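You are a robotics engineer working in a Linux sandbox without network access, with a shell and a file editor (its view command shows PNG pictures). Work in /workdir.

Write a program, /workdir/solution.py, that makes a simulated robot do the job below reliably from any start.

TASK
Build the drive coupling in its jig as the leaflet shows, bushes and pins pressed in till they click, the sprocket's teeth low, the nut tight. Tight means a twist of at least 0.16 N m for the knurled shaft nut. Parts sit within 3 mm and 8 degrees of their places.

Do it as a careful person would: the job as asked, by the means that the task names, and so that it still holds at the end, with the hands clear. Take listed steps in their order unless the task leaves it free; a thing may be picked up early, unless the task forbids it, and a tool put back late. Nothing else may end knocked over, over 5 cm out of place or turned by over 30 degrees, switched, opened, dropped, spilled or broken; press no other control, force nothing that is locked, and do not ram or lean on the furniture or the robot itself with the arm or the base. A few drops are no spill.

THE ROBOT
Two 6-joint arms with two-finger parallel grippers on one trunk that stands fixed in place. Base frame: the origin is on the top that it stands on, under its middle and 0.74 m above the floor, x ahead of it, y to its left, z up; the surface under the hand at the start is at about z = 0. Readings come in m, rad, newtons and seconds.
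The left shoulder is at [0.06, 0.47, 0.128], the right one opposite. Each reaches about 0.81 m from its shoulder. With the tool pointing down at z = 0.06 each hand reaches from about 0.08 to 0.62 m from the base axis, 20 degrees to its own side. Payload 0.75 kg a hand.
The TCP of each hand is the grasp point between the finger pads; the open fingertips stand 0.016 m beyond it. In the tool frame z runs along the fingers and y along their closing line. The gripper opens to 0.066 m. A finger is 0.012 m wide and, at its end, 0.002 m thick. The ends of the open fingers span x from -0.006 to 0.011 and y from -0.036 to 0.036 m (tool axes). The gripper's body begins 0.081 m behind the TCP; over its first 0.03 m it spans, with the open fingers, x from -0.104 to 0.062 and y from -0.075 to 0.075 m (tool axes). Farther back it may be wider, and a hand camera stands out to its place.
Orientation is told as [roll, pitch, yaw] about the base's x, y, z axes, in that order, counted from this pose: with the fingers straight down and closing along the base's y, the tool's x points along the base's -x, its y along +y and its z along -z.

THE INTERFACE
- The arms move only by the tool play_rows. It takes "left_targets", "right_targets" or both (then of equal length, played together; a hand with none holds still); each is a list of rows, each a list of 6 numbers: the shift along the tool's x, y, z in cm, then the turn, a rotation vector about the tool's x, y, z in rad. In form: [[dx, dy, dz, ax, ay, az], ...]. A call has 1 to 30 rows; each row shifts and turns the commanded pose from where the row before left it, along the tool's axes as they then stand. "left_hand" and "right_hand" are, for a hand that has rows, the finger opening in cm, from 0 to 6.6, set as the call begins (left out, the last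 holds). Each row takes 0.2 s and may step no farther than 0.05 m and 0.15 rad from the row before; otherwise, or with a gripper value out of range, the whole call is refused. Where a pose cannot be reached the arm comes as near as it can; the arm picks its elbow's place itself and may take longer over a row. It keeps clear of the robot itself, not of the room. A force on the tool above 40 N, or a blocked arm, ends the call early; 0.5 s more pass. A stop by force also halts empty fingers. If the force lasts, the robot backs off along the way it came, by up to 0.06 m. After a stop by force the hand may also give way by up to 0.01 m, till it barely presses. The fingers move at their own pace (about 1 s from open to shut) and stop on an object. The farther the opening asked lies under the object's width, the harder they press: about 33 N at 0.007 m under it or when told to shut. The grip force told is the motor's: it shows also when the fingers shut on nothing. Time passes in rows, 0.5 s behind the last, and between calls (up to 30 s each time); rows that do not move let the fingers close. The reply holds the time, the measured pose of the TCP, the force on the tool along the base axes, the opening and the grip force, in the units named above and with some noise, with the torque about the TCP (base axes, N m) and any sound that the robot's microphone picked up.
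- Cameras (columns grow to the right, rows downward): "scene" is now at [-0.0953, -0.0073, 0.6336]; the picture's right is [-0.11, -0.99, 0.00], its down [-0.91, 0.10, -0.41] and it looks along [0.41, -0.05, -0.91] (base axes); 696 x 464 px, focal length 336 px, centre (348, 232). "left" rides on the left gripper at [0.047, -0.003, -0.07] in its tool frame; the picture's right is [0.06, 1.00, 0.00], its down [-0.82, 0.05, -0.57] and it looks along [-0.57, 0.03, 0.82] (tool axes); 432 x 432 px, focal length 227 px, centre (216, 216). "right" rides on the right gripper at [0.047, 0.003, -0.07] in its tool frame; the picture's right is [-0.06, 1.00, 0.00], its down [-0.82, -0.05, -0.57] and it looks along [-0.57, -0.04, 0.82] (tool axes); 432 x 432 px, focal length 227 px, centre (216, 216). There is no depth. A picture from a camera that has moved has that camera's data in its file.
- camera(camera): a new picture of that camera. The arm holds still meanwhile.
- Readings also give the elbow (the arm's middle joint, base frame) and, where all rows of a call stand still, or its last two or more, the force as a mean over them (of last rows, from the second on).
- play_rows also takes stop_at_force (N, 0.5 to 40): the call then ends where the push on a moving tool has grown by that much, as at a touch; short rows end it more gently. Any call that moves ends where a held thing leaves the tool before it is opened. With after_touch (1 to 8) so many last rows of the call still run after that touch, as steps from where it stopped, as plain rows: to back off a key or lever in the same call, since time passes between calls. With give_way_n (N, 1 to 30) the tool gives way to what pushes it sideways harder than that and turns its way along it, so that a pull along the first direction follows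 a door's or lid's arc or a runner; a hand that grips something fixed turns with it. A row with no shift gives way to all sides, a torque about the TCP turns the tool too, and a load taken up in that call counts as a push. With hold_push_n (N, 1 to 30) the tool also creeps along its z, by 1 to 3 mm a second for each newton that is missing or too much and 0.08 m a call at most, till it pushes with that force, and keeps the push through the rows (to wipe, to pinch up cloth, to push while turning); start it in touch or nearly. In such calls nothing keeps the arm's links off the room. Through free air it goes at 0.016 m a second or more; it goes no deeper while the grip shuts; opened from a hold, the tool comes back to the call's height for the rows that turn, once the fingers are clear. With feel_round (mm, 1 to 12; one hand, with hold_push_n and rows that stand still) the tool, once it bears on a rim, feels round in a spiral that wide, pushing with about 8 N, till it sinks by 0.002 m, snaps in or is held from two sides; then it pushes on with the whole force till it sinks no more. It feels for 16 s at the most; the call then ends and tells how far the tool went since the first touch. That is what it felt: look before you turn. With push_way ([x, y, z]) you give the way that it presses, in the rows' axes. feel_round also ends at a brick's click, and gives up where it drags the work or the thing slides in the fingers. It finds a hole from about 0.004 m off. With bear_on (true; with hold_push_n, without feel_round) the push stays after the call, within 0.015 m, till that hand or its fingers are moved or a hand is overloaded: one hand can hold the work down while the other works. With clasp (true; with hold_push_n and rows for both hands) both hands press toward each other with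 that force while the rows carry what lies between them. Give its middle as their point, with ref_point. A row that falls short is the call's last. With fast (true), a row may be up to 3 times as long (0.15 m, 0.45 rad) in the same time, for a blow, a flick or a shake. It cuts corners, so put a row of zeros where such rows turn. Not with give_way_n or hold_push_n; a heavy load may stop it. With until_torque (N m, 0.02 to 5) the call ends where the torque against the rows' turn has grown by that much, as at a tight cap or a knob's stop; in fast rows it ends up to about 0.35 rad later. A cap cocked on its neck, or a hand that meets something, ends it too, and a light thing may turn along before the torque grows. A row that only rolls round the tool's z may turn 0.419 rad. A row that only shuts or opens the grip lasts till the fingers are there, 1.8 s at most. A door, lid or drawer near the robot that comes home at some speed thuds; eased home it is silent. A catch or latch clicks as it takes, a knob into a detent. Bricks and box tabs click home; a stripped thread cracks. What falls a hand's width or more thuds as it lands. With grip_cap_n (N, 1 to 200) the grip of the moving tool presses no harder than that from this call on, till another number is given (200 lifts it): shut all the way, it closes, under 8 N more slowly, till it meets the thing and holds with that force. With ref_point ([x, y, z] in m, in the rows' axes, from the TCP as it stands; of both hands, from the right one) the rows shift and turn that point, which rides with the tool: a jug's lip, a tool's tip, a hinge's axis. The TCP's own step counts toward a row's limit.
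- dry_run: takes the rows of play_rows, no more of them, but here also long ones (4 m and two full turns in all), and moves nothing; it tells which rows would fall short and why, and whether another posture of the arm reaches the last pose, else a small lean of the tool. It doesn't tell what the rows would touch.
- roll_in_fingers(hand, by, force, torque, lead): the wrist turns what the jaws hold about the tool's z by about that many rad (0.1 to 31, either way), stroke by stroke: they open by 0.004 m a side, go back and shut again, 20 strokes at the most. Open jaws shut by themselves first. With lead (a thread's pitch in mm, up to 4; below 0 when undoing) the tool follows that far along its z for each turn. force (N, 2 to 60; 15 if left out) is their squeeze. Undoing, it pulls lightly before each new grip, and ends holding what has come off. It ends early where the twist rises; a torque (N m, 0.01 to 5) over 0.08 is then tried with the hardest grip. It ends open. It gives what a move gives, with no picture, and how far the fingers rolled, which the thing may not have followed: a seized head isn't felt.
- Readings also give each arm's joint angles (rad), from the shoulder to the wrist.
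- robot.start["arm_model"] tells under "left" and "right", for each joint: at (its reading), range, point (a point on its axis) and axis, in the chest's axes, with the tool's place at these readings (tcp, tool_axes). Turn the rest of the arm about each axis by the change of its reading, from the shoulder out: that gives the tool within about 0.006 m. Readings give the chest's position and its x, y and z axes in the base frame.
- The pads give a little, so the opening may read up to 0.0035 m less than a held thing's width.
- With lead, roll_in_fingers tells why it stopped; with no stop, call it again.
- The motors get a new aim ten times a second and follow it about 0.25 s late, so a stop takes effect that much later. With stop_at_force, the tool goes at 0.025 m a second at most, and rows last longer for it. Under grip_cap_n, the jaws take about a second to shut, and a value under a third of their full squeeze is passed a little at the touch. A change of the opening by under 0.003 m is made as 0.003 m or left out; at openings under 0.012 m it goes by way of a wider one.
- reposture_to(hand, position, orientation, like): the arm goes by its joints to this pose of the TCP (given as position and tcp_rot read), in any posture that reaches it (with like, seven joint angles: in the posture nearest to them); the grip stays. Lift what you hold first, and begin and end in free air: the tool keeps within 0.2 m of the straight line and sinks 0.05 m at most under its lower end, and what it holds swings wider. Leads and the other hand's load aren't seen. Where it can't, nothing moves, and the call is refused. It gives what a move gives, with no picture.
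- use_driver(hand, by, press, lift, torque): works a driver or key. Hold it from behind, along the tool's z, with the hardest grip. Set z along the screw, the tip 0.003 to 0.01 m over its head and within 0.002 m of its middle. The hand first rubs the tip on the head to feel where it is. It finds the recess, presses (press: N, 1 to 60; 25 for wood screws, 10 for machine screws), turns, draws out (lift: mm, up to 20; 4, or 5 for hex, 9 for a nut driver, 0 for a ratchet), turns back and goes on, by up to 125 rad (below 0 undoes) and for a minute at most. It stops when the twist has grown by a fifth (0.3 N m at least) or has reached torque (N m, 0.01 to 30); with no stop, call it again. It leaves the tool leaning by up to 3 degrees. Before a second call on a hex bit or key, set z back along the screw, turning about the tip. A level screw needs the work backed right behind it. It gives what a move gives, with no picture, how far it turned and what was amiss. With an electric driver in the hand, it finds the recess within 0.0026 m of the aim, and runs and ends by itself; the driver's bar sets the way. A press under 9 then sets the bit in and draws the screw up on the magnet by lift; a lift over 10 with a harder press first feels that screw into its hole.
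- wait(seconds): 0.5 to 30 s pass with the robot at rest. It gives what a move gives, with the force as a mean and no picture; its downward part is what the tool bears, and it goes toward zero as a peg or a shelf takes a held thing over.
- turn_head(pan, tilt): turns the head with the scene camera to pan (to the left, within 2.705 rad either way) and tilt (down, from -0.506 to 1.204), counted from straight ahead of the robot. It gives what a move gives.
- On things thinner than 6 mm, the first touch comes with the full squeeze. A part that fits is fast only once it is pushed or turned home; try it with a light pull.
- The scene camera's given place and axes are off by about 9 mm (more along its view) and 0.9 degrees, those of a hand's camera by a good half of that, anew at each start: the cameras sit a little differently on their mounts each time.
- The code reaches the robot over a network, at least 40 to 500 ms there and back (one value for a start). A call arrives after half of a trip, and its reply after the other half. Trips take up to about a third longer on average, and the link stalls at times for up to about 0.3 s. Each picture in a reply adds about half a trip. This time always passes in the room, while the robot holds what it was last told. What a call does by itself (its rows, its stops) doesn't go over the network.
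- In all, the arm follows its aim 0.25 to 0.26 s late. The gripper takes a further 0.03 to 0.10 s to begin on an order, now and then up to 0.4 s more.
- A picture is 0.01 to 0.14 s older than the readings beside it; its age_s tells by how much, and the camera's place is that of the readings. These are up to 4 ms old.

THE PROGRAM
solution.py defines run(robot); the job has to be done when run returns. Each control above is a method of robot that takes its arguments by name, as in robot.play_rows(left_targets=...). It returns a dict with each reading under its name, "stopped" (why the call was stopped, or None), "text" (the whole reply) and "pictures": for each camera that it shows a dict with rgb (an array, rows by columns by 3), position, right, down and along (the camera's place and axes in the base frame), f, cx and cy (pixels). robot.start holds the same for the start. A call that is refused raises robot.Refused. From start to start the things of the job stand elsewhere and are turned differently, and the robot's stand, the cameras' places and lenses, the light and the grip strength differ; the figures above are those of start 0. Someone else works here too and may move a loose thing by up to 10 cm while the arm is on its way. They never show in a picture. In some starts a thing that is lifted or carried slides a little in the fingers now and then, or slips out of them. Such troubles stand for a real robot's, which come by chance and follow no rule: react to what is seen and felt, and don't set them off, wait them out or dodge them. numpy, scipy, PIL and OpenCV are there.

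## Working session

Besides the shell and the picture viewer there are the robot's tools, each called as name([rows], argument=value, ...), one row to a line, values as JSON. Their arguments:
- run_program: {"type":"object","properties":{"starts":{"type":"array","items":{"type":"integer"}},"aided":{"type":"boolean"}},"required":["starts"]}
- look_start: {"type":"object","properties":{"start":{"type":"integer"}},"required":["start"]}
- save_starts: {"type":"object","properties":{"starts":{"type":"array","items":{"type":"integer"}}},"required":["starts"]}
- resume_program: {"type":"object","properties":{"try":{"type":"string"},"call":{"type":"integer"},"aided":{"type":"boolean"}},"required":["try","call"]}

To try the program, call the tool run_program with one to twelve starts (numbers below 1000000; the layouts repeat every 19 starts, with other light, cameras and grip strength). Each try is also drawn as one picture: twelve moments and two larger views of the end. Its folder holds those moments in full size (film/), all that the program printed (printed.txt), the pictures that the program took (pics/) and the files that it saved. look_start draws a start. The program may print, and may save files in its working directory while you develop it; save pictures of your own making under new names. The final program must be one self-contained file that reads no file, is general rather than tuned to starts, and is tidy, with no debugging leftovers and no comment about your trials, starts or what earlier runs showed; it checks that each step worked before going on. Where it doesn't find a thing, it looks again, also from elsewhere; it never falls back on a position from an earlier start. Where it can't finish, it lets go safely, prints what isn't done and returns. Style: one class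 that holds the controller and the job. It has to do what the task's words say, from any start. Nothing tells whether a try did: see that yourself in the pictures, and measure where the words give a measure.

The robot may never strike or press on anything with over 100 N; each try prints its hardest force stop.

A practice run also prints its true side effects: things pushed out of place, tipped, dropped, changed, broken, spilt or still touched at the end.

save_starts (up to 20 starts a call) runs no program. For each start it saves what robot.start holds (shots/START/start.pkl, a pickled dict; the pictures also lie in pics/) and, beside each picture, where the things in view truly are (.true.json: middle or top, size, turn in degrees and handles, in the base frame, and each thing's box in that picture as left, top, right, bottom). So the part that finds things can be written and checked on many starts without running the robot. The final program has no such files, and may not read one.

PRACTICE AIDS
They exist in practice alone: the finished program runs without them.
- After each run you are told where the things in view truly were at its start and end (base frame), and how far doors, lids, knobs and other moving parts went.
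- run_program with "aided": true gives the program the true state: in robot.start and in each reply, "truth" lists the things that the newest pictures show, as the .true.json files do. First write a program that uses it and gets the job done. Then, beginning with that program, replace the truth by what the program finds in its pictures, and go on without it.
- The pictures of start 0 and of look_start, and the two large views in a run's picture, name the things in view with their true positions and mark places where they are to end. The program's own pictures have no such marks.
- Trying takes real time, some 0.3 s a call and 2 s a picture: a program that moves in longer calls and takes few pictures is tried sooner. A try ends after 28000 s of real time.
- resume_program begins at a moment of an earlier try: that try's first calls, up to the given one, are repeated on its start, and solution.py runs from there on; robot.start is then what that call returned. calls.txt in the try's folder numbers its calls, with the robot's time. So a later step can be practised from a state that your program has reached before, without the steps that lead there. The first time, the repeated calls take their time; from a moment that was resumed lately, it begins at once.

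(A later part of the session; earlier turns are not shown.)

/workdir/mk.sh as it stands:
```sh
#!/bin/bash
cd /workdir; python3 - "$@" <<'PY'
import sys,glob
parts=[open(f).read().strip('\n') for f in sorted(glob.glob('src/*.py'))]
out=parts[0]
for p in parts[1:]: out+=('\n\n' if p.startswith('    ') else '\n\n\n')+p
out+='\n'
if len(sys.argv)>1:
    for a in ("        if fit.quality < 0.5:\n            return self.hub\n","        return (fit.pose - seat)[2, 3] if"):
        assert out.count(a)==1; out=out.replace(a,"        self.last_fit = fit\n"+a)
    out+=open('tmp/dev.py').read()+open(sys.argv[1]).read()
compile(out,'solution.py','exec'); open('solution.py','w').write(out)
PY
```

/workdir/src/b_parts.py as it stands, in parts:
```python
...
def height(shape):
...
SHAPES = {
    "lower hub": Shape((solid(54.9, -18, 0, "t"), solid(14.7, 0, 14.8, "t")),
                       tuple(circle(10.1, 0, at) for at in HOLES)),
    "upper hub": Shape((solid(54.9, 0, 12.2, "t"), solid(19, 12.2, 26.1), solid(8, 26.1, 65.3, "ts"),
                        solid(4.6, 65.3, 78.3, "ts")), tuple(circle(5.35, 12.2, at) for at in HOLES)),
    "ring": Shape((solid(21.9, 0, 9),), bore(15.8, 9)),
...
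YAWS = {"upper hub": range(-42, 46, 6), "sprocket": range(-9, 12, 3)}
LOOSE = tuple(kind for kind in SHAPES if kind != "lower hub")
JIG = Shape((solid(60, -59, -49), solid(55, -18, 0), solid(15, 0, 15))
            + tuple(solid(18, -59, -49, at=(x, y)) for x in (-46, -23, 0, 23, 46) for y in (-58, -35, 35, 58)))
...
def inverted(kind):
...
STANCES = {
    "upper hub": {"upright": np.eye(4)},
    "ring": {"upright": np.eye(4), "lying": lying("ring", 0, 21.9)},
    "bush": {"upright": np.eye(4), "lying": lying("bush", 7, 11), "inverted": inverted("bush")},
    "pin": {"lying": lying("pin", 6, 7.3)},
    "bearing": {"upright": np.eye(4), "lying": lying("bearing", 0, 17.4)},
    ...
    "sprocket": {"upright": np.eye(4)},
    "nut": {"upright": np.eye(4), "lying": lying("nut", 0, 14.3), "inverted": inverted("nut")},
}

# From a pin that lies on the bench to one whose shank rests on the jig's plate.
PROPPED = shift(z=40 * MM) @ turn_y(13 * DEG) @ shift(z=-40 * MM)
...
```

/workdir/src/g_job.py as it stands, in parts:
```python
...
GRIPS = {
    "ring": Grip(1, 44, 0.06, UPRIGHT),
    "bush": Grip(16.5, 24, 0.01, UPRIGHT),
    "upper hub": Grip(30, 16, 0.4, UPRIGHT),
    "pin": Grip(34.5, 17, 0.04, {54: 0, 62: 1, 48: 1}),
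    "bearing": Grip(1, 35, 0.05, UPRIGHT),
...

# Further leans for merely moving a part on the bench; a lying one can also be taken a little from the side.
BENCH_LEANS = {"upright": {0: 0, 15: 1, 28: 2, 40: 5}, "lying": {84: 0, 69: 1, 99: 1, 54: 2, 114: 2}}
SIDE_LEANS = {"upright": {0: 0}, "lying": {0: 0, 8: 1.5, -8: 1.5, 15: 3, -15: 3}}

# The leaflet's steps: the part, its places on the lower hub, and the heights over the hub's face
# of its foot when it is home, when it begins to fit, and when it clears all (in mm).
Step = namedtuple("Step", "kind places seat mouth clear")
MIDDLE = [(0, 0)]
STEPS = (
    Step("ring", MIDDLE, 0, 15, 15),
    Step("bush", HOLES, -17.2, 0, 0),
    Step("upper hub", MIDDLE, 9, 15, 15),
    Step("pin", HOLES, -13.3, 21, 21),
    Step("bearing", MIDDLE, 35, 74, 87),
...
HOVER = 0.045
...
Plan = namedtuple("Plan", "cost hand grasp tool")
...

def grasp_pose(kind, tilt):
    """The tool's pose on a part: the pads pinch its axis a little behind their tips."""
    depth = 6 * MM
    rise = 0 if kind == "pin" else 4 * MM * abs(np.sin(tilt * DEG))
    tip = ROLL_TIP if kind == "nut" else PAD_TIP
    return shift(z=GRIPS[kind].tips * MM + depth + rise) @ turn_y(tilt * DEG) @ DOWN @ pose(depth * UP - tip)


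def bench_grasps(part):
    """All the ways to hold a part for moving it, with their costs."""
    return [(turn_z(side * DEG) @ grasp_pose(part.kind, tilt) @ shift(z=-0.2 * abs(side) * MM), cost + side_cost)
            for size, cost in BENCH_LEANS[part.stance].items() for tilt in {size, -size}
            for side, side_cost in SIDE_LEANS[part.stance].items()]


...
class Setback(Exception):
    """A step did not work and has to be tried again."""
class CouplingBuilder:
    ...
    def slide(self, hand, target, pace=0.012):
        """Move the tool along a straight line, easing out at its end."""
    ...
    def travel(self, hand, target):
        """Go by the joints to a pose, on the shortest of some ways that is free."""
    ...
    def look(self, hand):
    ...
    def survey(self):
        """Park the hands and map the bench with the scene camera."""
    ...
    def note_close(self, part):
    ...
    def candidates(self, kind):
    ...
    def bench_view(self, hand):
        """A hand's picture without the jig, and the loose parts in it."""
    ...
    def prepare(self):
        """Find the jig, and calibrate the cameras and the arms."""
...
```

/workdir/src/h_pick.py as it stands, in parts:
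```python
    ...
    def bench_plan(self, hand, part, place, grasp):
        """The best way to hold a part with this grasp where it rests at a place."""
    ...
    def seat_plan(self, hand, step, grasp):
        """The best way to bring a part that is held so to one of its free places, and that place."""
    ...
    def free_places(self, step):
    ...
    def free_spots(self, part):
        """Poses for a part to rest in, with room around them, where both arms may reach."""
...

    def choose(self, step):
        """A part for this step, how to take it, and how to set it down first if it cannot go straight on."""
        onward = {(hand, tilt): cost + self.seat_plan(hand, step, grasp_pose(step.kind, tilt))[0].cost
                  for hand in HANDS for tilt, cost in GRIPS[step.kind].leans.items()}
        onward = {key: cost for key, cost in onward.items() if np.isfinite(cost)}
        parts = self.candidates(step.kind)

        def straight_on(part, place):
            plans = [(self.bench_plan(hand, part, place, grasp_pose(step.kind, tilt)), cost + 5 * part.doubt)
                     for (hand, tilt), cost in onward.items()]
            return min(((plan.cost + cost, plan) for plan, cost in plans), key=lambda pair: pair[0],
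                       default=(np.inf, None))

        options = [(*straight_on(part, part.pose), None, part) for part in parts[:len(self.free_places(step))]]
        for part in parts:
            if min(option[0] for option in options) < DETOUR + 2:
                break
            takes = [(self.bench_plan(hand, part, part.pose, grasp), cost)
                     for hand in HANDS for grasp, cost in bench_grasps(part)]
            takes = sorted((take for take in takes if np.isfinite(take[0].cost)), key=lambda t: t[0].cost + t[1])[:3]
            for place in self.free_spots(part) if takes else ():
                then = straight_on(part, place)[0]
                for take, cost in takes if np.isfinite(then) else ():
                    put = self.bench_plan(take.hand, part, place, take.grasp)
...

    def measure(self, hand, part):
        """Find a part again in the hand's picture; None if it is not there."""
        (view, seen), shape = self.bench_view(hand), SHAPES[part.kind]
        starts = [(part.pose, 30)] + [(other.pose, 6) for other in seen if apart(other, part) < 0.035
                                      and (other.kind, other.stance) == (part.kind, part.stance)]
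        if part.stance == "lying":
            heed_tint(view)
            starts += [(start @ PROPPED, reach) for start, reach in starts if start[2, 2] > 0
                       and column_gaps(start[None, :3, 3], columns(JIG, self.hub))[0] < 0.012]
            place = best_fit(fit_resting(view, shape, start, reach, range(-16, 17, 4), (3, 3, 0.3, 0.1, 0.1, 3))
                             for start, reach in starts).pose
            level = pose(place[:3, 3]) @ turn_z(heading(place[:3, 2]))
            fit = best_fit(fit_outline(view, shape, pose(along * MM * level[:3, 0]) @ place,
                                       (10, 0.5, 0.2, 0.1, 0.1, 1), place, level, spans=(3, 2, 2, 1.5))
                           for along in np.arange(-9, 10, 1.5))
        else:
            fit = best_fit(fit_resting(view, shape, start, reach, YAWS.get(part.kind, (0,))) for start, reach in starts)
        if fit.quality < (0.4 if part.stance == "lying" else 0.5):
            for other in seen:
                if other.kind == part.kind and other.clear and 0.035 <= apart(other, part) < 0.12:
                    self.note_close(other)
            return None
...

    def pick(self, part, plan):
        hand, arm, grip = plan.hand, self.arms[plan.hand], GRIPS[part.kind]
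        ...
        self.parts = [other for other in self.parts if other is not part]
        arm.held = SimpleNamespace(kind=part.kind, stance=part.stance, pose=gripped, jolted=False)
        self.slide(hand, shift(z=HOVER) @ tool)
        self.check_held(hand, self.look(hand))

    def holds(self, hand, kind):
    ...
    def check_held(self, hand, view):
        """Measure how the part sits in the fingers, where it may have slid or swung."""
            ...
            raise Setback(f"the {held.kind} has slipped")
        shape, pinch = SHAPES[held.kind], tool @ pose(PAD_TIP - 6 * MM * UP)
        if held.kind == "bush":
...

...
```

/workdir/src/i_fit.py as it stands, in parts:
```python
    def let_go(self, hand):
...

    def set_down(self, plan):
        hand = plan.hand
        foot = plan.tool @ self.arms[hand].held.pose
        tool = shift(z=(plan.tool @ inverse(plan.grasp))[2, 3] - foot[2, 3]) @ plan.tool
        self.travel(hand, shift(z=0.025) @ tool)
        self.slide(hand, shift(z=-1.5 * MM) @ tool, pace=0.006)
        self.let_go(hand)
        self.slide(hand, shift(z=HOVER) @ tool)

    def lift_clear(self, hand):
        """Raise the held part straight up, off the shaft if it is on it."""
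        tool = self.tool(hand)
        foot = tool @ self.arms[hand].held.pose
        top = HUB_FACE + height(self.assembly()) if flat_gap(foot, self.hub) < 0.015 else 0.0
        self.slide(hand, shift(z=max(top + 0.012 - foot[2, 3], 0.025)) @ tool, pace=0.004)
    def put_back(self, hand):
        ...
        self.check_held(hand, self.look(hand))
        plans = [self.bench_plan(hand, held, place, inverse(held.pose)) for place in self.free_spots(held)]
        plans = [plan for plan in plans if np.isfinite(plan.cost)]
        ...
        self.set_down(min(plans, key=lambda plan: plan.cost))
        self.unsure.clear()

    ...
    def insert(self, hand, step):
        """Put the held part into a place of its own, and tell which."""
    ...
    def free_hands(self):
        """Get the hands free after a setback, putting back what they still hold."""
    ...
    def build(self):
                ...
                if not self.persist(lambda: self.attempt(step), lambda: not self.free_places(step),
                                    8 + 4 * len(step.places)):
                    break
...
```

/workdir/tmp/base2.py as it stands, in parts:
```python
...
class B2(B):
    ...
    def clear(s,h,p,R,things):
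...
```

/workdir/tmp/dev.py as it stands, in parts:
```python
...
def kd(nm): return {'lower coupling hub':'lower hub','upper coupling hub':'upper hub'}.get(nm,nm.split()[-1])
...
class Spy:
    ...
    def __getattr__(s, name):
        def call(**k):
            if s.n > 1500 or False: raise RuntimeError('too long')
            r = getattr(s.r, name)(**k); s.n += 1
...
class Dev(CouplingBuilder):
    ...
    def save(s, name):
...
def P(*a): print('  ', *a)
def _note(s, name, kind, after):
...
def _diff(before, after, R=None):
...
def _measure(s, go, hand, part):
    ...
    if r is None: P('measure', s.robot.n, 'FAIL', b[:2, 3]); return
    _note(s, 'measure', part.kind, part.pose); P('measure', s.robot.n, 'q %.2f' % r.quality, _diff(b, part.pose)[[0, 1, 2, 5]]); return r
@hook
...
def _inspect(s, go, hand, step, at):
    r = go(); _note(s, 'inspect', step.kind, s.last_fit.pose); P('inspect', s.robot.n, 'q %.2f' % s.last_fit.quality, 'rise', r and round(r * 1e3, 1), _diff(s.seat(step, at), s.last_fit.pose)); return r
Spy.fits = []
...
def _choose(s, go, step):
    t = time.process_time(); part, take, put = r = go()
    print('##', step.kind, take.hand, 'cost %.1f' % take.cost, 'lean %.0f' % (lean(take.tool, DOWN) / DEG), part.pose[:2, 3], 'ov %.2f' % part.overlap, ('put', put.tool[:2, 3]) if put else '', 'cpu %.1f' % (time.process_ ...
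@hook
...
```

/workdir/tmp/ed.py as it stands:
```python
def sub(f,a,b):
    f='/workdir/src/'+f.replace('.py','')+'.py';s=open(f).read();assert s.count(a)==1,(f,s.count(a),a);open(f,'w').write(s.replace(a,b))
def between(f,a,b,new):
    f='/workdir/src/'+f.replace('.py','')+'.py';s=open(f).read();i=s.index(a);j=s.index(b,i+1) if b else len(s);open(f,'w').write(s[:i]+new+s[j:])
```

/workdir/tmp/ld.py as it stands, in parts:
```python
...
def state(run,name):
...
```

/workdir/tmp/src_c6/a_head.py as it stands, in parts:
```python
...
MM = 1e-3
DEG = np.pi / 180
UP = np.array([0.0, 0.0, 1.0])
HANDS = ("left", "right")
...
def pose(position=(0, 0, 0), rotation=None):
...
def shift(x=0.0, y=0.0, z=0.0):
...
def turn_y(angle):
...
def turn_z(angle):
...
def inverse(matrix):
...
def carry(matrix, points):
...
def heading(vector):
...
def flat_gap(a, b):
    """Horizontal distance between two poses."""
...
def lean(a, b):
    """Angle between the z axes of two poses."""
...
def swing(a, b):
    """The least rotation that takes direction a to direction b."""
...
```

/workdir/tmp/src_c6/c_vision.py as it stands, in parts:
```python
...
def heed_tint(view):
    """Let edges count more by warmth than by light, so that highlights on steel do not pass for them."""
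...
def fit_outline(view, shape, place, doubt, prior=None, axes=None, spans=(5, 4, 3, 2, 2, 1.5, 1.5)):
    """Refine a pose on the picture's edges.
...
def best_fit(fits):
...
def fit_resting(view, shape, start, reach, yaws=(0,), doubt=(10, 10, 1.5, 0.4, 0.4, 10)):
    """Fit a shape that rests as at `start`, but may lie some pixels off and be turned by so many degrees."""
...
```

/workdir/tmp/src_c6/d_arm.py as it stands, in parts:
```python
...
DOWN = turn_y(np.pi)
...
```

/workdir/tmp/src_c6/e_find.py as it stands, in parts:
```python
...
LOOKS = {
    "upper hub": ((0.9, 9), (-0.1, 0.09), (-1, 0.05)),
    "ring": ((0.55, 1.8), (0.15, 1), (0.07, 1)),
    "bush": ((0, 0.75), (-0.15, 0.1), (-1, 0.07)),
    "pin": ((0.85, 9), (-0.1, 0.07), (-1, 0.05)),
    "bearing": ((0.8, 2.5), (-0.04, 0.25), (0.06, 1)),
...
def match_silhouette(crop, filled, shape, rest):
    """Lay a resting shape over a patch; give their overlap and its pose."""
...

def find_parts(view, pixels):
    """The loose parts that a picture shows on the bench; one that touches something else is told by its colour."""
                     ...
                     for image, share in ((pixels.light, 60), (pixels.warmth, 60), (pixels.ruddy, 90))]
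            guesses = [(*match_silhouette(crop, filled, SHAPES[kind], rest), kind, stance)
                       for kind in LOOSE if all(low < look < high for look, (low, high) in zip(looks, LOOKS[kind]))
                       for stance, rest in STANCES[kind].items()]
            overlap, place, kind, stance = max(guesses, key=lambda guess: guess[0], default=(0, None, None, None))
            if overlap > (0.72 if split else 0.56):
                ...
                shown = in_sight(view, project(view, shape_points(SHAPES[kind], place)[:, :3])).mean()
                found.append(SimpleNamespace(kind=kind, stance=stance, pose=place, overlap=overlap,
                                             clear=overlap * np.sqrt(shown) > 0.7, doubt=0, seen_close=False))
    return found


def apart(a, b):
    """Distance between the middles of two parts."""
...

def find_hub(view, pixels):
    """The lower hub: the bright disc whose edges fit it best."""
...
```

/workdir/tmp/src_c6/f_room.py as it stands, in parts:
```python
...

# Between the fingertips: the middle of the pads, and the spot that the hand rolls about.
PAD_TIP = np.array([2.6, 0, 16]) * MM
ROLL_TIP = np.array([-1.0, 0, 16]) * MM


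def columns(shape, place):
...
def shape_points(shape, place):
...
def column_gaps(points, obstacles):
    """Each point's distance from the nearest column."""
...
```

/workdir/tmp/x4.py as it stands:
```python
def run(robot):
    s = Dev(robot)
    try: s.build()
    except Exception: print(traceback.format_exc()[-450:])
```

```bash
cd /workdir && cat > tmp/e1.py <<'E'
import sys; sys.path.insert(0,'tmp')
from ed import *
sub('b_parts','''# From a pin that lies on the bench''','''RIGHTED = {(kind, stance): before for kind, stances in STANCES.items()
           for before, stance in zip(stances, list(stances)[1:])}

# From a pin that lies on the bench''')
sub('b_parts','''inverted("nut")},
}

RIGHTED''','''inverted("nut")},
}
RIGHTED''')
between('e_find','            guesses = [(*match_silhouette','            overlap, place, kind, stance = max','''            guesses = [(overlap - 0.1 * ((kind, stance) in RIGHTED), place, kind, stance)
                       for kind in LOOSE if all(low < look < high for look, (low, high) in zip(looks, LOOKS[kind]))
                       for stance, rest in STANCES[kind].items()
                       for overlap, place in [match_silhouette(crop, filled, SHAPES[kind], rest)]]
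''')
between('e_find','def apart(a, b):','def find_hub','''def spot_of(part):
    """The spot on the bench under a part's middle."""
    return shift(*carry(part.pose, (0, 0, height(SHAPES[part.kind]) / 2))[:2])


def apart(a, b):
    return flat_gap(spot_of(a), spot_of(b))


def fit_pin(view, starts, jig):
    """Fit a lying pin near some poses, each good to so many pixels; its shank may rest on the jig's plate."""
    shape = SHAPES["pin"]
    heed_tint(view)
    starts = starts + [(start @ PROPPED, reach) for start, reach in starts
                       if start[2, 2] > 0 and column_gaps(start[None, :3, 3], jig)[0] < 0.012]
    place = best_fit(fit_resting(view, shape, start, reach, range(-16, 17, 4), (3, 3, 0.3, 0.1, 0.1, 3))
                     for start, reach in starts).pose
    level = pose(place[:3, 3]) @ turn_z(heading(place[:3, 2]))
    return best_fit(fit_outline(view, shape, pose(along * MM * level[:3, 0]) @ place,
                                (10, 0.5, 0.2, 0.1, 0.1, 1), place, level, spans=(3, 2, 2, 1.5))
                    for along in np.arange(-9, 10, 1.5))


def fit_stance(view, guesses):
    """Fit a part in all its stances near some guesses, each good to so many pixels; give the best stance and fit."""
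    options = []
    for part, reach in guesses:
        shape = SHAPES[part.kind]
        span = 90 if len(shape.solids) == 1 else 180
        for stance, rest in STANCES[part.kind].items():
            start = part.pose if stance == part.stance else spot_of(part) @ rest
            yaws = range(-span, span, 15) if stance == "lying" else YAWS.get(part.kind, (0,))
            fit = fit_resting(view, shape, start, reach, yaws)
            fit = fit._replace(pose=pose(fit.pose[:3, 3]) @ swing(fit.pose[:3, 2], sloped(fit.pose[:3, 2], rest[2, 2]))
                               @ pose(rotation=fit.pose[:3, :3]))
            options.append((stance, fit))
    return max(options, key=lambda option: option[1].evidence)


''')
sub('e_find','''            fit = fit_resting(view, shape, start, reach, yaws)
            fit = fit._replace(pose=pose(fit.pose[:3, 3]) @ swing(fit.pose[:3, 2], sloped(fit.pose[:3, 2], rest[2, 2]))
                               @ pose(rotation=fit.pose[:3, :3]))
            options.append((stance, fit))
''','''            options.append((stance, fit_resting(view, shape, start, reach, yaws)))
''')
between('g_job','# Further leans for merely moving','# The leaflet\'s steps','''# Further leans for merely moving a part on the bench; a lying one can also be taken a little from the side.
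BENCH_LEANS = {"upright": {0: 0, 15: 1, 28: 2, 40: 5}, "lying": {84: 0, 69: 1, 99: 1, 54: 2, 114: 2},
               "inverted": {180: 0, 165: 1, 152: 2}}
SIDE_LEANS = {"upright": {0: 0}, "lying": {0: 0, 8: 1.5, -8: 1.5, 15: 3, -15: 3}, "inverted": {0: 0}}

# A fallen part gets its quarter turn from a hand that takes it leaning one way and sets it down leaning the other.
TURNING_LEANS = {"lying": {-48: 0, -51: 0, -45: 0}, "inverted": {-138: 0, -141: 0, -135: 0}}

''')
between('g_job','def grasp_pose','def bench_grasps','''def grasp_pose(kind, tilt):
    """The tool's pose on a part: the pads pinch its axis a little behind their tips."""
    depth = 6 * MM
    pinch = GRIPS[kind].tips * MM + depth + (0 if kind == "pin" else 4 * MM * abs(np.sin(tilt * DEG)))
    if abs(tilt) > 60:
        pinch = min(pinch, height(SHAPES[kind]) - (10 if abs(tilt) > 120 else 5) * MM)
    tip = ROLL_TIP if kind == "nut" and not tilt else PAD_TIP
    return shift(z=pinch) @ turn_y(tilt * DEG) @ DOWN @ pose(depth * UP - tip)


''')
between('h_pick','    def choose(self, step):','        for part in parts:\n            if min(option','''    def landing(self, hand, kind, stance, grasp):
        """The best way to set a part that is held so down in a stance."""
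        part = SimpleNamespace(kind=kind, stance=stance)
        return min((self.bench_plan(hand, part, place, grasp) for place in self.free_spots(part)),
                   key=lambda plan: plan.cost, default=Plan(np.inf, hand, grasp, None))

    def ways_on(self, step, stance):
        """How a part can go on from a stance, to its place or toward upright: each a cost and the plan for its end."""
        righted, ways = RIGHTED.get((step.kind, stance)), []
        for tilt, cost in (TURNING_LEANS[stance] if righted else GRIPS[step.kind].leans).items():
            grasp = grasp_pose(step.kind, tilt)
            ends = [self.landing(hand, step.kind, righted, grasp) if righted else self.seat_plan(hand, step, grasp)[0]
                    for hand in HANDS]
            ways += [(cost + end.cost, end) for end in ends if np.isfinite(end.cost)]
        return ways

    def choose(self, step):
        """A part for this step, how to take it, and how to set it down first if it cannot go straight on."""
        parts = self.candidates(step.kind)
        ways = {stance: self.ways_on(step, stance) for stance in {part.stance for part in parts}}

        def straight_on(part, place):
            plans = [(self.bench_plan(end.hand, part, place, end.grasp), end, cost) for cost, end in ways[part.stance]]
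            return min(((take.cost + cost + 5 * part.doubt, take, end if (part.kind, part.stance) in RIGHTED else None)
                        for take, end, cost in plans), key=lambda option: option[0], default=(np.inf, None, None))

        options = [(*straight_on(part, part.pose), part) for part in parts[:len(self.free_places(step))]]
''')
between('h_pick','    def measure(self, hand, part):','    def pick(self','''    def measure(self, hand, part):
        """Find a part again in the hand's picture, and how it rests; None if it is not there."""
        view, seen = self.bench_view(hand)
        seen = [other for other in seen if other.kind == part.kind]
        guesses = [(part, 30)] + [(other, 6) for other in seen if apart(other, part) < 0.035]
        if part.kind == "pin":
            starts = [(guess.pose, reach) for guess, reach in guesses]
            stance, fit = part.stance, fit_pin(view, starts, columns(JIG, self.hub))
        else:
            stance, fit = fit_stance(view, guesses)
        if fit.quality < (0.4 if part.kind == "pin" else 0.5):
            for other in seen:
                if other.clear and 0.035 <= apart(other, part) < 0.12:
                    self.note_close(other)
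            return None
        axis = fit.pose[:3, 2] if stance == "lying" else STANCES[part.kind][stance][:3, 2]
        part.pose = pose(fit.pose[:3, 3], swing(fit.pose[:3, 2], axis)[:3, :3] @ fit.pose[:3, :3])
        part.stance, part.seen_close = stance, True
        return fit

''')
sub('h_pick','''        arm.held = SimpleNamespace(kind=part.kind, stance=part.stance, pose=gripped, jolted=False)
        self.slide(hand, shift(z=HOVER) @ tool)
        self.check_held(hand, self.look(hand))
''','''        arm.held = SimpleNamespace(kind=part.kind, pose=gripped, jolted=False)
        self.slide(hand, shift(z=HOVER) @ tool)
        self.check_held(hand, self.look(hand))
        if carry(arm.held.pose @ inverse(gripped), PINCH)[2] - PINCH[2] > 6 * MM:
            self.set_down(plan._replace(tool=tool))
            raise Setback(f"the {part.kind} has slid too far in the fingers")
''')
sub('h_pick','tool @ pose(PAD_TIP - 6 * MM * UP)','tool @ pose(PINCH)')
sub('f_room','''ROLL_TIP = np.array([-1.0, 0, 16]) * MM
''','''ROLL_TIP = np.array([-1.0, 0, 16]) * MM
PINCH = PAD_TIP - 6 * MM * UP
''')
sub('f_room','# Between the fingertips: the middle of the pads, and the spot that the hand rolls about.','# Between the fingertips: the middle of the pads, the spot that the hand rolls about, and where the pads pinch.')
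sub('g_job','''    depth = 6 * MM
    pinch =''','''    depth = (PAD_TIP - PINCH)[2]
    pinch =''')
between('i_fit','    def set_down(self, plan):','    def lift_clear','''    def set_down(self, plan):
        """Lower the held part onto the bench, let go, and keep in mind where it is."""
        hand, held = plan.hand, self.arms[plan.hand].held
        lowest = shape_points(SHAPES[held.kind], plan.tool @ held.pose)[:, 2].min()
        tool = shift(z=max(-lowest, -2 * MM)) @ plan.tool
        self.travel(hand, shift(z=0.025) @ tool)
        self.slide(hand, shift(z=-1.5 * MM) @ tool, pace=0.006)
        self.let_go(hand)
        self.slide(hand, shift(z=HOVER) @ tool)
        place, stances = plan.tool @ inverse(plan.grasp), STANCES[held.kind]
        stance = min(stances, key=lambda name: abs(stances[name] - place)[2, 2])
        self.parts.append(loose_part(held.kind, stance, place))

''')
between('i_fit','        plans = [self.bench_plan(hand, held, place','        self.unsure.clear()','''        plans = (self.landing(hand, held.kind, stance, grasp) for stance in STANCES[held.kind]
                 for grasp in [inverse(held.pose)])
''')
between('i_fit','        plans = (self.landing(hand','        self.unsure.clear()','''        grasps = (inverse(held.pose), grasp_pose(held.kind, 0), grasp_pose(held.kind, 84))
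        plans = (self.landing(hand, held.kind, stance, grasp) for grasp in grasps for stance in STANCES[held.kind])
        plan = next((plan for plan in plans if np.isfinite(plan.cost)), None)
        if plan is None:
            raise Setback(f"there is no room to put the {held.kind} down")
        self.set_down(plan)
''')
between('e_find','                found.append(SimpleNamespace(kind=kind','    return found','''                found.append(loose_part(kind, stance, place, overlap, clear=overlap * np.sqrt(shown) > 0.7))
''')
sub('e_find','def find_parts(view','''def loose_part(kind, stance, place, overlap=0.8, clear=True):
    return SimpleNamespace(kind=kind, stance=stance, pose=place, overlap=overlap, clear=clear, doubt=0, seen_close=False)


def find_parts(view''')
sub('i_fit','8 + 4 * len(step.places)','12 + 4 * len(step.places)')
E
python3 tmp/e1.py; ./mk.sh tmp/x4.py; cat tmp/x8.py; cat tmp/q6.py | head -40
cat > tmp/q10.py <<'E'
exec(open('/workdir/tmp/ld.py').read())
import time
for run in ('032_start76','032_start96','032_start82','032_start98'):
    s=state(run,'01')
    for step in STEPS:
        for st in STANCES[step.kind]:
            if (step.kind,st) in RIGHTED:
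                t=time.time();W=s.ways_on(step,st)
                part=loose_part(step.kind,st,shift(.3,-.4)@turn_z(3)@STANCES[step.kind][st]);s0=s.parts;s.parts=[]
                print(run,step.kind,st,' '.join('%s%.0f:%.1f/%.1f'%(e.hand[0],lean(e.tool,DOWN)/DEG,c,s.bench_plan(e.hand,part,part.pose,e.grasp).cost) for c,e in W),'t %.1f'%(time.time()-t));s.parts=s0
    break
E
python3 tmp/q10.py
```

```text
def run(robot):
    s = Dev(robot)
    try:
        s.prepare(); s.save('00')
        for i,kind in enumerate(['bush']*7+['collar']*2+['nut']*2+['sprocket']*2+['ring','bearing']):
            try:
                s.survey(); parts=s.candidates(kind)
                if not parts: print('DROP none',kind); continue
                part=parts[i%len(parts)]
                plan=min((s.bench_plan(h,part,part.pose,grasp_pose(kind,15*(i%2))) for h in HANDS),key=lambda p:p.cost)
                if not np.isfinite(plan.cost): continue
                s.pick(part,plan); h=plan.hand
                s.arms[h].held=None; s.grip(h,s.width(h)+.006); s.grip(h,OPEN); s.slide(h,shift(z=.03)@s.tool(h)); s.look(h)
                print('DROP',kind,[(t['tilt'],t['centre'],round(float(np.hypot(*(part.pose[:2,3]-t['centre'][:2]))),3)) for t in s.robot.truth if kd(t['name'])==kind and np.hypot(*(part.pose[:2,3]-t['centre'][:2]))<.06])
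            except Setback as e: print(e); s.free_hands()
    except Exception: print(traceback.format_exc()[-450:])
exec(open('/workdir/tmp/ld.py').read())
import collections
# scene pictures: first proper survey of each run vs truth from its first hand views
for run in sorted(glob.glob('runs/02[89]_start*')):
    run=run[5:];s=state(run,'01');s.fitted=[];s.parts=[];s.misses=[];resurvey(s,run,2)
    T=[t for t in truth_of(run)]
    mid=lambda g:carry(g.pose,(0,0,height(SHAPES[g.kind])/2))[:2]
    miss=[(kd(t['name']),t['centre'][:2]) for t in T if kd(t['name']) in LOOSE and t['centre'][2]<.04 and not [g for g in s.parts if g.kind==kd(t['name']) and np.hypot(*(mid(g)-t['centre'][:2]))<.04]]
    cnt=collections.Counter(g.kind for g in s.parts)
    extra=[(g.kind,mid(g).round(2).tolist(),round(float(g.overlap),2)) for g in s.parts if cnt[g.kind]>(4 if g.kind in PUSH_FITS else 1) and not [t for t in T if g.kind==kd(t['name']) and np.hypot(*(mid(g)-t['centre'][:2]))<.04]]
    print(run,len(s.parts),'miss',miss,'extra',extra)
032_start76 ring lying l48:0.9/inf r48:0.8/inf l51:1.1/inf r51:1.1/inf l45:0.8/inf r45:0.8/inf t 3.0
032_start76 bush lying l48:0.2/inf r48:0.2/inf l51:0.2/inf r51:0.2/inf l45:0.2/inf r45:0.2/inf t 3.0
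032_start76 bush inverted l55:19.4/inf r55:19.4/0.8 l52:1.0/inf r52:1.0/15.9 t 2.7
032_start76 bearing lying l48:0.9/inf r48:0.8/inf l51:1.1/inf r51:1.1/inf l45:0.8/inf r45:0.8/inf t 3.1
032_start76 collar lying l48:0.7/inf r48:0.7/inf l51:1.0/inf r51:1.0/inf l45:0.7/inf r45:0.7/inf t 3.1
032_start76 nut lying l48:0.7/inf r48:0.7/inf l51:1.0/inf r51:1.0/inf l45:0.7/inf r45:0.7/inf t 3.1
032_start76 nut inverted l48:0.3/inf r48:0.3/0.8 l51:0.4/inf r51:0.4/0.6 l45:0.3/inf r45:0.3/15.9 t 2.8
```

```bash
cd /workdir && cat > tmp/e1.py <<'E'
import sys; sys.path.insert(0,'tmp')
from ed import *
sub('g_job','TURNING_LEANS = {"lying": {-48: 0, -51: 0, -45: 0}, "inverted": {-138: 0, -141: 0, -135: 0}}','TURNING_LEANS = {"lying": (-60, -44), "inverted": (-140, -133)}')
sub('g_job','# A fallen part gets its quarter turn from a hand that takes it leaning one way and sets it down leaning the other.',
'# A fallen part is taken at the first lean and set down in its next stance at the second; it tips the rest of the way.')
between('h_pick','    def ways_on(self','        options = [(*straight_on','''    def ways_on(self, step, stance):
        """How a part can go on from a stance: each a cost, a hand, a grasp and, to turn it, a plan to set it down."""
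        if (step.kind, stance) in RIGHTED:
            grasp, landed = (grasp_pose(step.kind, tilt) for tilt in TURNING_LEANS[stance])
            puts = [self.landing(hand, step.kind, RIGHTED[step.kind, stance], landed) for hand in HANDS]
            return [(put.cost, put.hand, grasp, put) for put in puts]
        grasps = [(grasp_pose(step.kind, tilt), cost) for tilt, cost in GRIPS[step.kind].leans.items()]
        return [(cost + self.seat_plan(hand, step, grasp)[0].cost, hand, grasp, None)
                for hand in HANDS for grasp, cost in grasps]

    def choose(self, step):
        """A part for this step, how to take it, and how to set it down first if it cannot go straight on."""
        parts = self.candidates(step.kind)
        ways = {stance: self.ways_on(step, stance) for stance in {part.stance for part in parts}}

        def straight_on(part, place):
            plans = [(cost, self.bench_plan(hand, part, place, grasp), put)
                     for cost, hand, grasp, put in ways[part.stance] if np.isfinite(cost)]
            return min(((cost + take.cost + 5 * part.doubt, take, put) for cost, take, put in plans),
                       key=lambda option: option[0], default=(np.inf, None, None))

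''')
E
python3 tmp/e1.py; sed -i 's/s.n > 1500 or False/s.n > 2200/' tmp/dev.py
python3 - <<'E'
s=open('/workdir/tmp/dev.py').read()
s=s.replace("print('##', step.kind, take.hand,","print('##', step.kind, part.stance if (part.kind, part.stance) in RIGHTED else '', take.hand,")
s=s.replace("P('measure', s.robot.n, 'q %.2f' % r.quality, _diff(b, part.pose)[[0, 1, 2, 5]]); return r","P('measure', s.robot.n, 'q %.2f' % r.quality, _diff(b, part.pose)[[0, 1, 2, 5]], part.stance if (part.kind, part.stance) in RIGHTED else ''); return r")
s=s.replace("    r = go(); _note(s, 'inspect'","    r = go(); _note(s, 'inspect'")
open('/workdir/tmp/dev.py','w').write(s)
E
cat > tmp/x9.py <<'E'
def knock(s, part, stance, take, put):
    plan = min((s.bench_plan(h, part, part.pose, grasp_pose(part.kind, take)) for h in HANDS), key=lambda p: p.cost)
    if plan.cost > 6: return None
    h = plan.hand; g = grasp_pose(part.kind, put); fake = SimpleNamespace(kind=part.kind, stance=stance)
    plans = [s.bench_plan(h, fake, place, g) for place in s.free_spots(fake)]
    if stance == 'lying' and part.invert:
        plans = [p for p in plans if p.cost < 3 and s.bench_plan(h, fake, p.tool @ inverse(g), grasp_pose(part.kind, 128)).cost < 4]
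    plans = [p for p in plans if p.cost < 3]
    if not plans: return None
    s.pick(part, plan); s.set_down(plans[s.rng.integers(len(plans))]); s.look(h)
    new = s.parts[-1]; new.invert = False
    print('KNOCK', part.kind, stance, [(t['tilt'], t['centre']) for t in s.robot.truth if kd(t['name']) == part.kind and np.hypot(*(new.pose[:2, 3] - t['centre'][:2])) < .05])
    return new
def run(robot):
    s = Dev(robot); s.rng = np.random.default_rng(int(robot.start['left_position'][0] * 1e4))
    try:
        s.prepare(); s.save('00')
        for kind, invert in (('bush', True), ('bush', False), ('nut', True), ('collar', False), (('bearing', 'ring')[s.rng.integers(2)], False)):
            try:
                s.survey()
                for part in [p for p in s.candidates(kind) if p.stance == 'upright']:
                    part.invert = invert
                    new = knock(s, part, 'lying', 40, 44)
                    if new:
                        if invert: knock(s, new, 'inverted', 128, 136)
                        break
            except Setback as e: print(e); s.free_hands()
        s.parts = []; print('GO', s.robot.n)
        s.build()
    except Exception: print(traceback.format_exc()[-650:])
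E
./mk.sh tmp/x9.py; sed -i 's/02\[89\]_start/03[12]_start/' tmp/q6.py; sed -i "s/print(run,len(s.parts),'miss',miss,'extra',extra)/print(run,len(s.parts),'miss',miss,'extra',extra,'odd',[(g.kind,g.stance) for g in s.parts if (g.kind,g.stance) in RIGHTED])/" tmp/q6.py; time python3 tmp/q6.py
```

```text
031_start3 13 miss [('pin', [0.509, -0.305])] extra [] odd []
031_start46 14 miss [] extra [] odd []
031_start53 14 miss [] extra [] odd []
031_start54 14 miss [] extra [] odd []
031_start56 14 miss [] extra [] odd []
031_start58 14 miss [] extra [] odd []
031_start59 13 miss [('bush', [0.099, 0.344])] extra [] odd []
031_start62 14 miss [] extra [] odd []
031_start65 13 miss [('pin', [0.412, -0.236])] extra [] odd []
031_start69 13 miss [('bush', [0.404, 0.131])] extra [] odd []
031_start70 15 miss [] extra [('nut', [-0.18, 0.01], 0.67)] odd []
031_start72 14 miss [] extra [] odd []
032_start76 14 miss [] extra [] odd []
032_start80 14 miss [] extra [] odd []
032_start82 14 miss [] extra [] odd []
032_start83 14 miss [] extra [] odd []
032_start85 14 miss [] extra [] odd []
032_start86 13 miss [('pin', [0.447, 0.044])] extra [] odd []
032_start87 14 miss [] extra [] odd []
032_start90 13 miss [('collar', [0.447, -0.142])] extra [] odd []
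032_start92 14 miss [] extra [] odd []
032_start93 14 miss [] extra [] odd []
032_start96 14 miss [] extra [] odd []
032_start98 15 miss [] extra [('pin', [0.01, -0.05], 0.59)] odd []
real	0m9.751s
user	0m9.157s
sys	0m0.361s
```

run_program(starts=[0,1,5,11,13,17], aided=true)

```text
start 0: the program ran to its end; ended at 1896 s after 1134 calls; force stops 0; side effects: none; picture: runs/033_start0/film.png
truly, at the start (base frame, m): bronze thrust ring middle [0.465, 0.053, 0.005], turned -46.0 degrees; upper coupling hub middle [0.386, 0.205, 0.039], turned 179.0 degrees; ball bearing middle [0.175, 0.0, 0.006], turned 164.0 degrees; brass distance collar middle [0.106, -0.12, 0.007], turned -110.0 degrees; chain sprocket middle [0.265, -0.163, 0.008], turned 26.0 degrees; rubber bush middle [0.196, 0.239, 0.012], turned 93.0 degrees; drive pin middle [0.249, -0.271, 0.007], turned -180.0 degrees; rubber bush middle [0.211, 0.342, 0.012], turned 84.0 degrees; drive pin middle [0.401, -0.081, 0.007], turned 104.0 degrees; rubber bush middle [0.262, 0.311, 0.012], turned 134.0 degrees; drive pin middle [0.4, 0.062, 0.007], turned 35.0 degrees; rubber bush middle [0.201, 0.142, 0.012], turned 103.0 degrees; drive pin middle [0.315, -0.294, 0.007], turned -137.0 degrees; knurled shaft nut middle [0.309, -0.442, 0.008], turned -56.0 degrees; pin block middle [0.39, -0.24, 0.015], turned -90.0 degrees; lower coupling hub middle [0.31, 0.0, 0.043], turned -90.0 degrees
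truly, at the end (base frame, m): upper coupling hub middle [0.31, 0.0, 0.106], turned -96.0 degrees; ball bearing middle [0.31, 0.0, 0.099], turned 143.0 degrees; chain sprocket middle [0.31, 0.0, 0.126], turned 28.0 degrees; drive pin middle [0.339, 0.024, 0.069], turned 28.0 degrees; drive pin middle [0.28, -0.024, 0.069], turned -169.0 degrees; drive pin middle [0.286, 0.03, 0.069], turned 144.0 degrees; drive pin middle [0.334, -0.029, 0.069], turned -28.0 degrees; knurled shaft nut middle [0.31, 0.0, 0.142], turned -122.0 degrees; pin block middle [0.39, -0.24, 0.015], turned -90.0 degrees; parts bin middle [0.59, 0.52, 0.063], turned -92.0 degrees; ear defenders middle [0.61, -0.5, 0.041], turned -20.0 degrees

start 1: the program ran to its end; ended at 1901 s after 1084 calls; force stops 0; side effects: none; picture: runs/033_start1/film.png
truly, at the start (base frame, m): bronze thrust ring middle [0.098, -0.053, 0.005], turned -61.0 degrees; upper coupling hub middle [0.366, 0.334, 0.039], turned 139.0 degrees; ball bearing middle [0.156, 0.172, 0.006], turned 83.0 degrees; brass distance collar middle [0.21, -0.213, 0.007], turned 9.0 degrees; chain sprocket middle [0.176, -0.119, 0.008], turned -164.0 degrees; rubber bush middle [0.109, 0.35, 0.012], turned 175.0 degrees; drive pin middle [0.4, -0.337, 0.007], turned -102.0 degrees; rubber bush middle [0.071, 0.223, 0.012], turned -26.0 degrees; drive pin middle [0.013, -0.107, 0.007], turned -65.0 degrees; rubber bush middle [0.199, 0.12, 0.012], turned -100.0 degrees; drive pin middle [0.371, 0.038, 0.007], turned -104.0 degrees; rubber bush middle [0.315, 0.162, 0.012], turned 138.0 degrees; drive pin middle [0.338, -0.006, 0.007], turned 117.0 degrees; knurled shaft nut middle [0.029, -0.174,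 0.008], turned -128.0 degrees; leaflet middle [0.504, -0.048, 0.133], turned -88.0 degrees; lower coupling hub middle [0.21, 0.0, 0.043], turned -90.0 degrees
truly, at the end (base frame, m): upper coupling hub middle [0.21, 0.0, 0.106], turned 86.0 degrees; chain sprocket middle [0.21, 0.0, 0.126], turned 161.0 degrees; drive pin middle [0.185, 0.029, 0.069], turned 156.0 degrees; drive pin middle [0.182, -0.025, 0.069], turned -166.0 degrees; drive pin middle [0.239, 0.025, 0.069], turned 47.0 degrees; drive pin middle [0.236, -0.028, 0.069], turned -45.0 degrees; knurled shaft nut middle [0.21, 0.0, 0.142], turned 16.0 degrees; parts bin middle [0.49, 0.52, 0.063], turned -92.0 degrees; ear defenders middle [0.51, -0.5, 0.041], turned -20.0 degrees; pin block middle [0.29, -0.24, 0.015], turned -90.0 degrees

start 5: the program ran to its end; ended at 2316 s after 1107 calls; force stops 0; side effects: none; picture: runs/033_start5/film.png
truly, at the start (base frame, m): bronze thrust ring middle [0.104, 0.239, 0.005], turned -45.0 degrees; upper coupling hub middle [0.322, 0.255, 0.039], turned -55.0 degrees; ball bearing middle [0.436, 0.081, 0.006], turned -171.0 degrees; brass distance collar middle [0.412, -0.111, 0.007], turned -173.0 degrees; chain sprocket middle [0.166, -0.259, 0.008], turned -111.0 degrees; rubber bush middle [0.217, 0.028, 0.012], turned -60.0 degrees; drive pin middle [0.205, -0.147, 0.007], turned -34.0 degrees; rubber bush middle [0.23, 0.137, 0.012], turned 87.0 degrees; drive pin middle [0.237, -0.305, 0.007], turned -170.0 degrees; rubber bush middle [0.176, 0.356, 0.012], turned 163.0 degrees; drive pin middle [0.489, -0.322, 0.007], turned -79.0 degrees; rubber bush middle [0.119, 0.326, 0.012], turned -69.0 degrees;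 drive pin middle [0.274, -0.246, 0.007], turned -48.0 degrees; knurled shaft nut middle [0.438, -0.011, 0.008], turned 83.0 degrees; lower coupling hub middle [0.31, 0.0, 0.043], turned -90.0 degrees; pin block middle [0.39, -0.24, 0.015], turned -90.0 degrees
truly, at the end (base frame, m): upper coupling hub middle [0.31, 0.001, 0.106], turned -96.0 degrees; ball bearing middle [0.31, 0.0, 0.099], turned 133.0 degrees; chain sprocket middle [0.31, 0.0, 0.126], turned -24.0 degrees; drive pin middle [0.334, -0.029, 0.069], turned -63.0 degrees; drive pin middle [0.286, 0.03, 0.069], turned 149.0 degrees; drive pin middle [0.34, 0.024, 0.069], turned 53.0 degrees; drive pin middle [0.281, -0.023, 0.069], turned -166.0 degrees; knurled shaft nut middle [0.31, 0.001, 0.142], turned -41.0 degrees; pin block middle [0.39, -0.24, 0.015], turned -90.0 degrees; parts bin middle [0.59, 0.52, 0.063], turned -92.0 degrees; ear defenders middle [0.61, -0.5, 0.041], turned -20.0 degrees

start 11: the program ran to its end; ended at 1836 s after 1062 calls; force stops 0; side effects: none; picture: runs/033_start11/film.png
truly, at the start (base frame, m): bronze thrust ring middle [0.073, 0.256, 0.005], turned 113.0 degrees; upper coupling hub middle [0.244, 0.248, 0.039], turned -103.0 degrees; ball bearing middle [0.153, -0.145, 0.006], turned -26.0 degrees; brass distance collar middle [0.344, -0.029, 0.007], turned 97.0 degrees; chain sprocket middle [0.256, -0.419, 0.008], turned -102.0 degrees; rubber bush middle [0.242, 0.144, 0.012], turned -171.0 degrees; drive pin middle [0.366, -0.261, 0.007], turned -106.0 degrees; rubber bush middle [0.342, 0.367, 0.012], turned -171.0 degrees; drive pin middle [0.21, -0.321, 0.007], turned 172.0 degrees; rubber bush middle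 [0.291, 0.102, 0.012], turned -86.0 degrees; drive pin middle [0.094, -0.297, 0.007], turned -56.0 degrees; rubber bush middle [0.131, 0.354, 0.012], turned 161.0 degrees; drive pin middle [0.069, -0.209, 0.007], turned -32.0 degrees; knurled shaft nut middle [0.336, -0.078, 0.008], turned 74.0 degrees; leaflet middle [0.503, 0.008, 0.133], turned -92.0 degrees; pin block middle [0.29, -0.24, 0.015], turned -90.0 degrees
truly, at the end (base frame, m): upper coupling hub middle [0.21, 0.0, 0.106], turned 180.0 degrees; ball bearing middle [0.21, 0.0, 0.099], turned -27.0 degrees; brass distance collar middle [0.21, 0.0, 0.111], turned 81.0 degrees; chain sprocket middle [0.21, 0.0, 0.126], turned -49.0 degrees; drive pin middle [0.184, 0.027, 0.069], turned 160.0 degrees; drive pin middle [0.183, -0.027, 0.069], turned -140.0 degrees; drive pin middle [0.237, 0.026, 0.069], turned 33.0 degrees; drive pin middle [0.237, -0.027, 0.069], turned -58.0 degrees; knurled shaft nut middle [0.21, 0.0, 0.142], turned 95.0 degrees; parts bin middle [0.49, 0.52, 0.063], turned -92.0 degrees; ear defenders middle [0.51, -0.5, 0.041], turned -20.0 degrees; pin block middle [0.29, -0.24, 0.015], turned -90.0 degrees

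start 13: the program ran to its end; ended at 2554 s after 1295 calls; force stops 0; side effects: none; picture: runs/033_start13/film.png
truly, at the start (base frame, m): bronze thrust ring middle [0.095, 0.175, 0.005], turned -49.0 degrees; upper coupling hub middle [0.332, 0.201, 0.039], turned -11.0 degrees; ball bearing middle [0.171, -0.05, 0.006], turned -124.0 degrees; brass distance collar middle [0.396, 0.094, 0.007], turned 88.0 degrees; chain sprocket middle [0.276, -0.384, 0.008], turned -97.0 degrees; rubber bush middle [0.179, 0.394, 0.012], turned 81.0 degrees; drive pin middle [0.27, -0.077, 0.007], turned -43.0 degrees; rubber bush middle [0.211, 0.217, 0.012], turned 139.0 degrees; drive pin middle [0.36, 0.042, 0.007], turned -96.0 degrees; rubber bush middle [0.158, 0.249, 0.012], turned 176.0 degrees; drive pin middle [0.417, -0.193, 0.007], turned -56.0 degrees; rubber bush middle [0.028, 0.148, 0.012], turned 138.0 degrees; drive pin middle [0.395, -0.352, 0.007], turned 78.0 degrees; knurled shaft nut middle [0.255, -0.279, 0.008], turned 37.0 degrees; lower coupling hub middle [0.26, 0.05, 0.043], turned -90.0 degrees; pin block middle [0.34, -0.19, 0.015], turned -90.0 degrees
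truly, at the end (base frame, m): upper coupling hub middle [0.26, 0.051, 0.106], turned -4.0 degrees; ball bearing middle [0.26, 0.051, 0.099], turned -136.0 degrees; chain sprocket middle [0.26, 0.051, 0.126], turned -22.0 degrees; drive pin middle [0.235, 0.079, 0.069], turned 157.0 degrees; drive pin middle [0.285, 0.022, 0.069], turned -55.0 degrees; drive pin middle [0.231, 0.026, 0.069], turned -149.0 degrees; knurled shaft nut middle [0.26, 0.051, 0.142], turned 103.0 degrees; ear defenders middle [0.56, -0.45, 0.041], turned -20.0 degrees; parts bin middle [0.54, 0.57, 0.063], turned -92.0 degrees; pin block middle [0.34, -0.19, 0.015], turned -90.0 degrees

start 17: the program ran to its end; ended at 2078 s after 1101 calls; force stops 0; side effects: none; picture: runs/033_start17/film.png
truly, at the start (base frame, m): bronze thrust ring middle [0.43, 0.147, 0.005], turned 0.0 degrees; upper coupling hub middle [0.39, 0.451, 0.039], turned -1.0 degrees; ball bearing middle [0.483, -0.181, 0.006], turned 25.0 degrees; brass distance collar middle [0.191, -0.231, 0.007], turned -173.0 degrees; chain sprocket middle [0.06, -0.098, 0.008], turned 176.0 degrees; rubber bush middle [0.197, 0.175, 0.012], turned 129.0 degrees; drive pin middle [0.209, 0.023, 0.007], turned 153.0 degrees; rubber bush middle [0.383, 0.3, 0.012], turned -160.0 degrees; drive pin middle [0.28, -0.091, 0.007], turned -158.0 degrees; rubber bush middle [0.167, 0.254, 0.012], turned -56.0 degrees; drive pin middle [0.261, -0.191, 0.007], turned -70.0 degrees; rubber bush middle [0.231, 0.442, 0.012], turned 91.0 degrees; drive pin middle [0.553, -0.17, 0.007], turned -63.0 degrees; knurled shaft nut middle [0.362, 0.002, 0.008], turned 132.0 degrees; lower coupling hub middle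 [0.31, 0.1, 0.043], turned -90.0 degrees; pin block middle [0.39, -0.14, 0.015], turned -90.0 degrees
truly, at the end (base frame, m): upper coupling hub middle [0.31, 0.1, 0.106], turned -94.0 degrees; ball bearing middle [0.31, 0.1, 0.099], turned 81.0 degrees; chain sprocket middle [0.31, 0.1, 0.126], turned -169.0 degrees; drive pin middle [0.335, 0.071, 0.069], turned -75.0 degrees; drive pin middle [0.282, 0.075, 0.069], turned -163.0 degrees; drive pin middle [0.285, 0.128, 0.069], turned 156.0 degrees; knurled shaft nut middle [0.31, 0.1, 0.142], turned 1.0 degrees; ear defenders middle [0.61, -0.4, 0.041], turned -20.0 degrees; parts bin middle [0.59, 0.62, 0.063], turned -92.0 degrees; pin block middle [0.39, -0.14, 0.015], turned -90.0 degrees; lower coupling hub middle [0.31, 0.1, 0.043], turned -92.0 degrees
```

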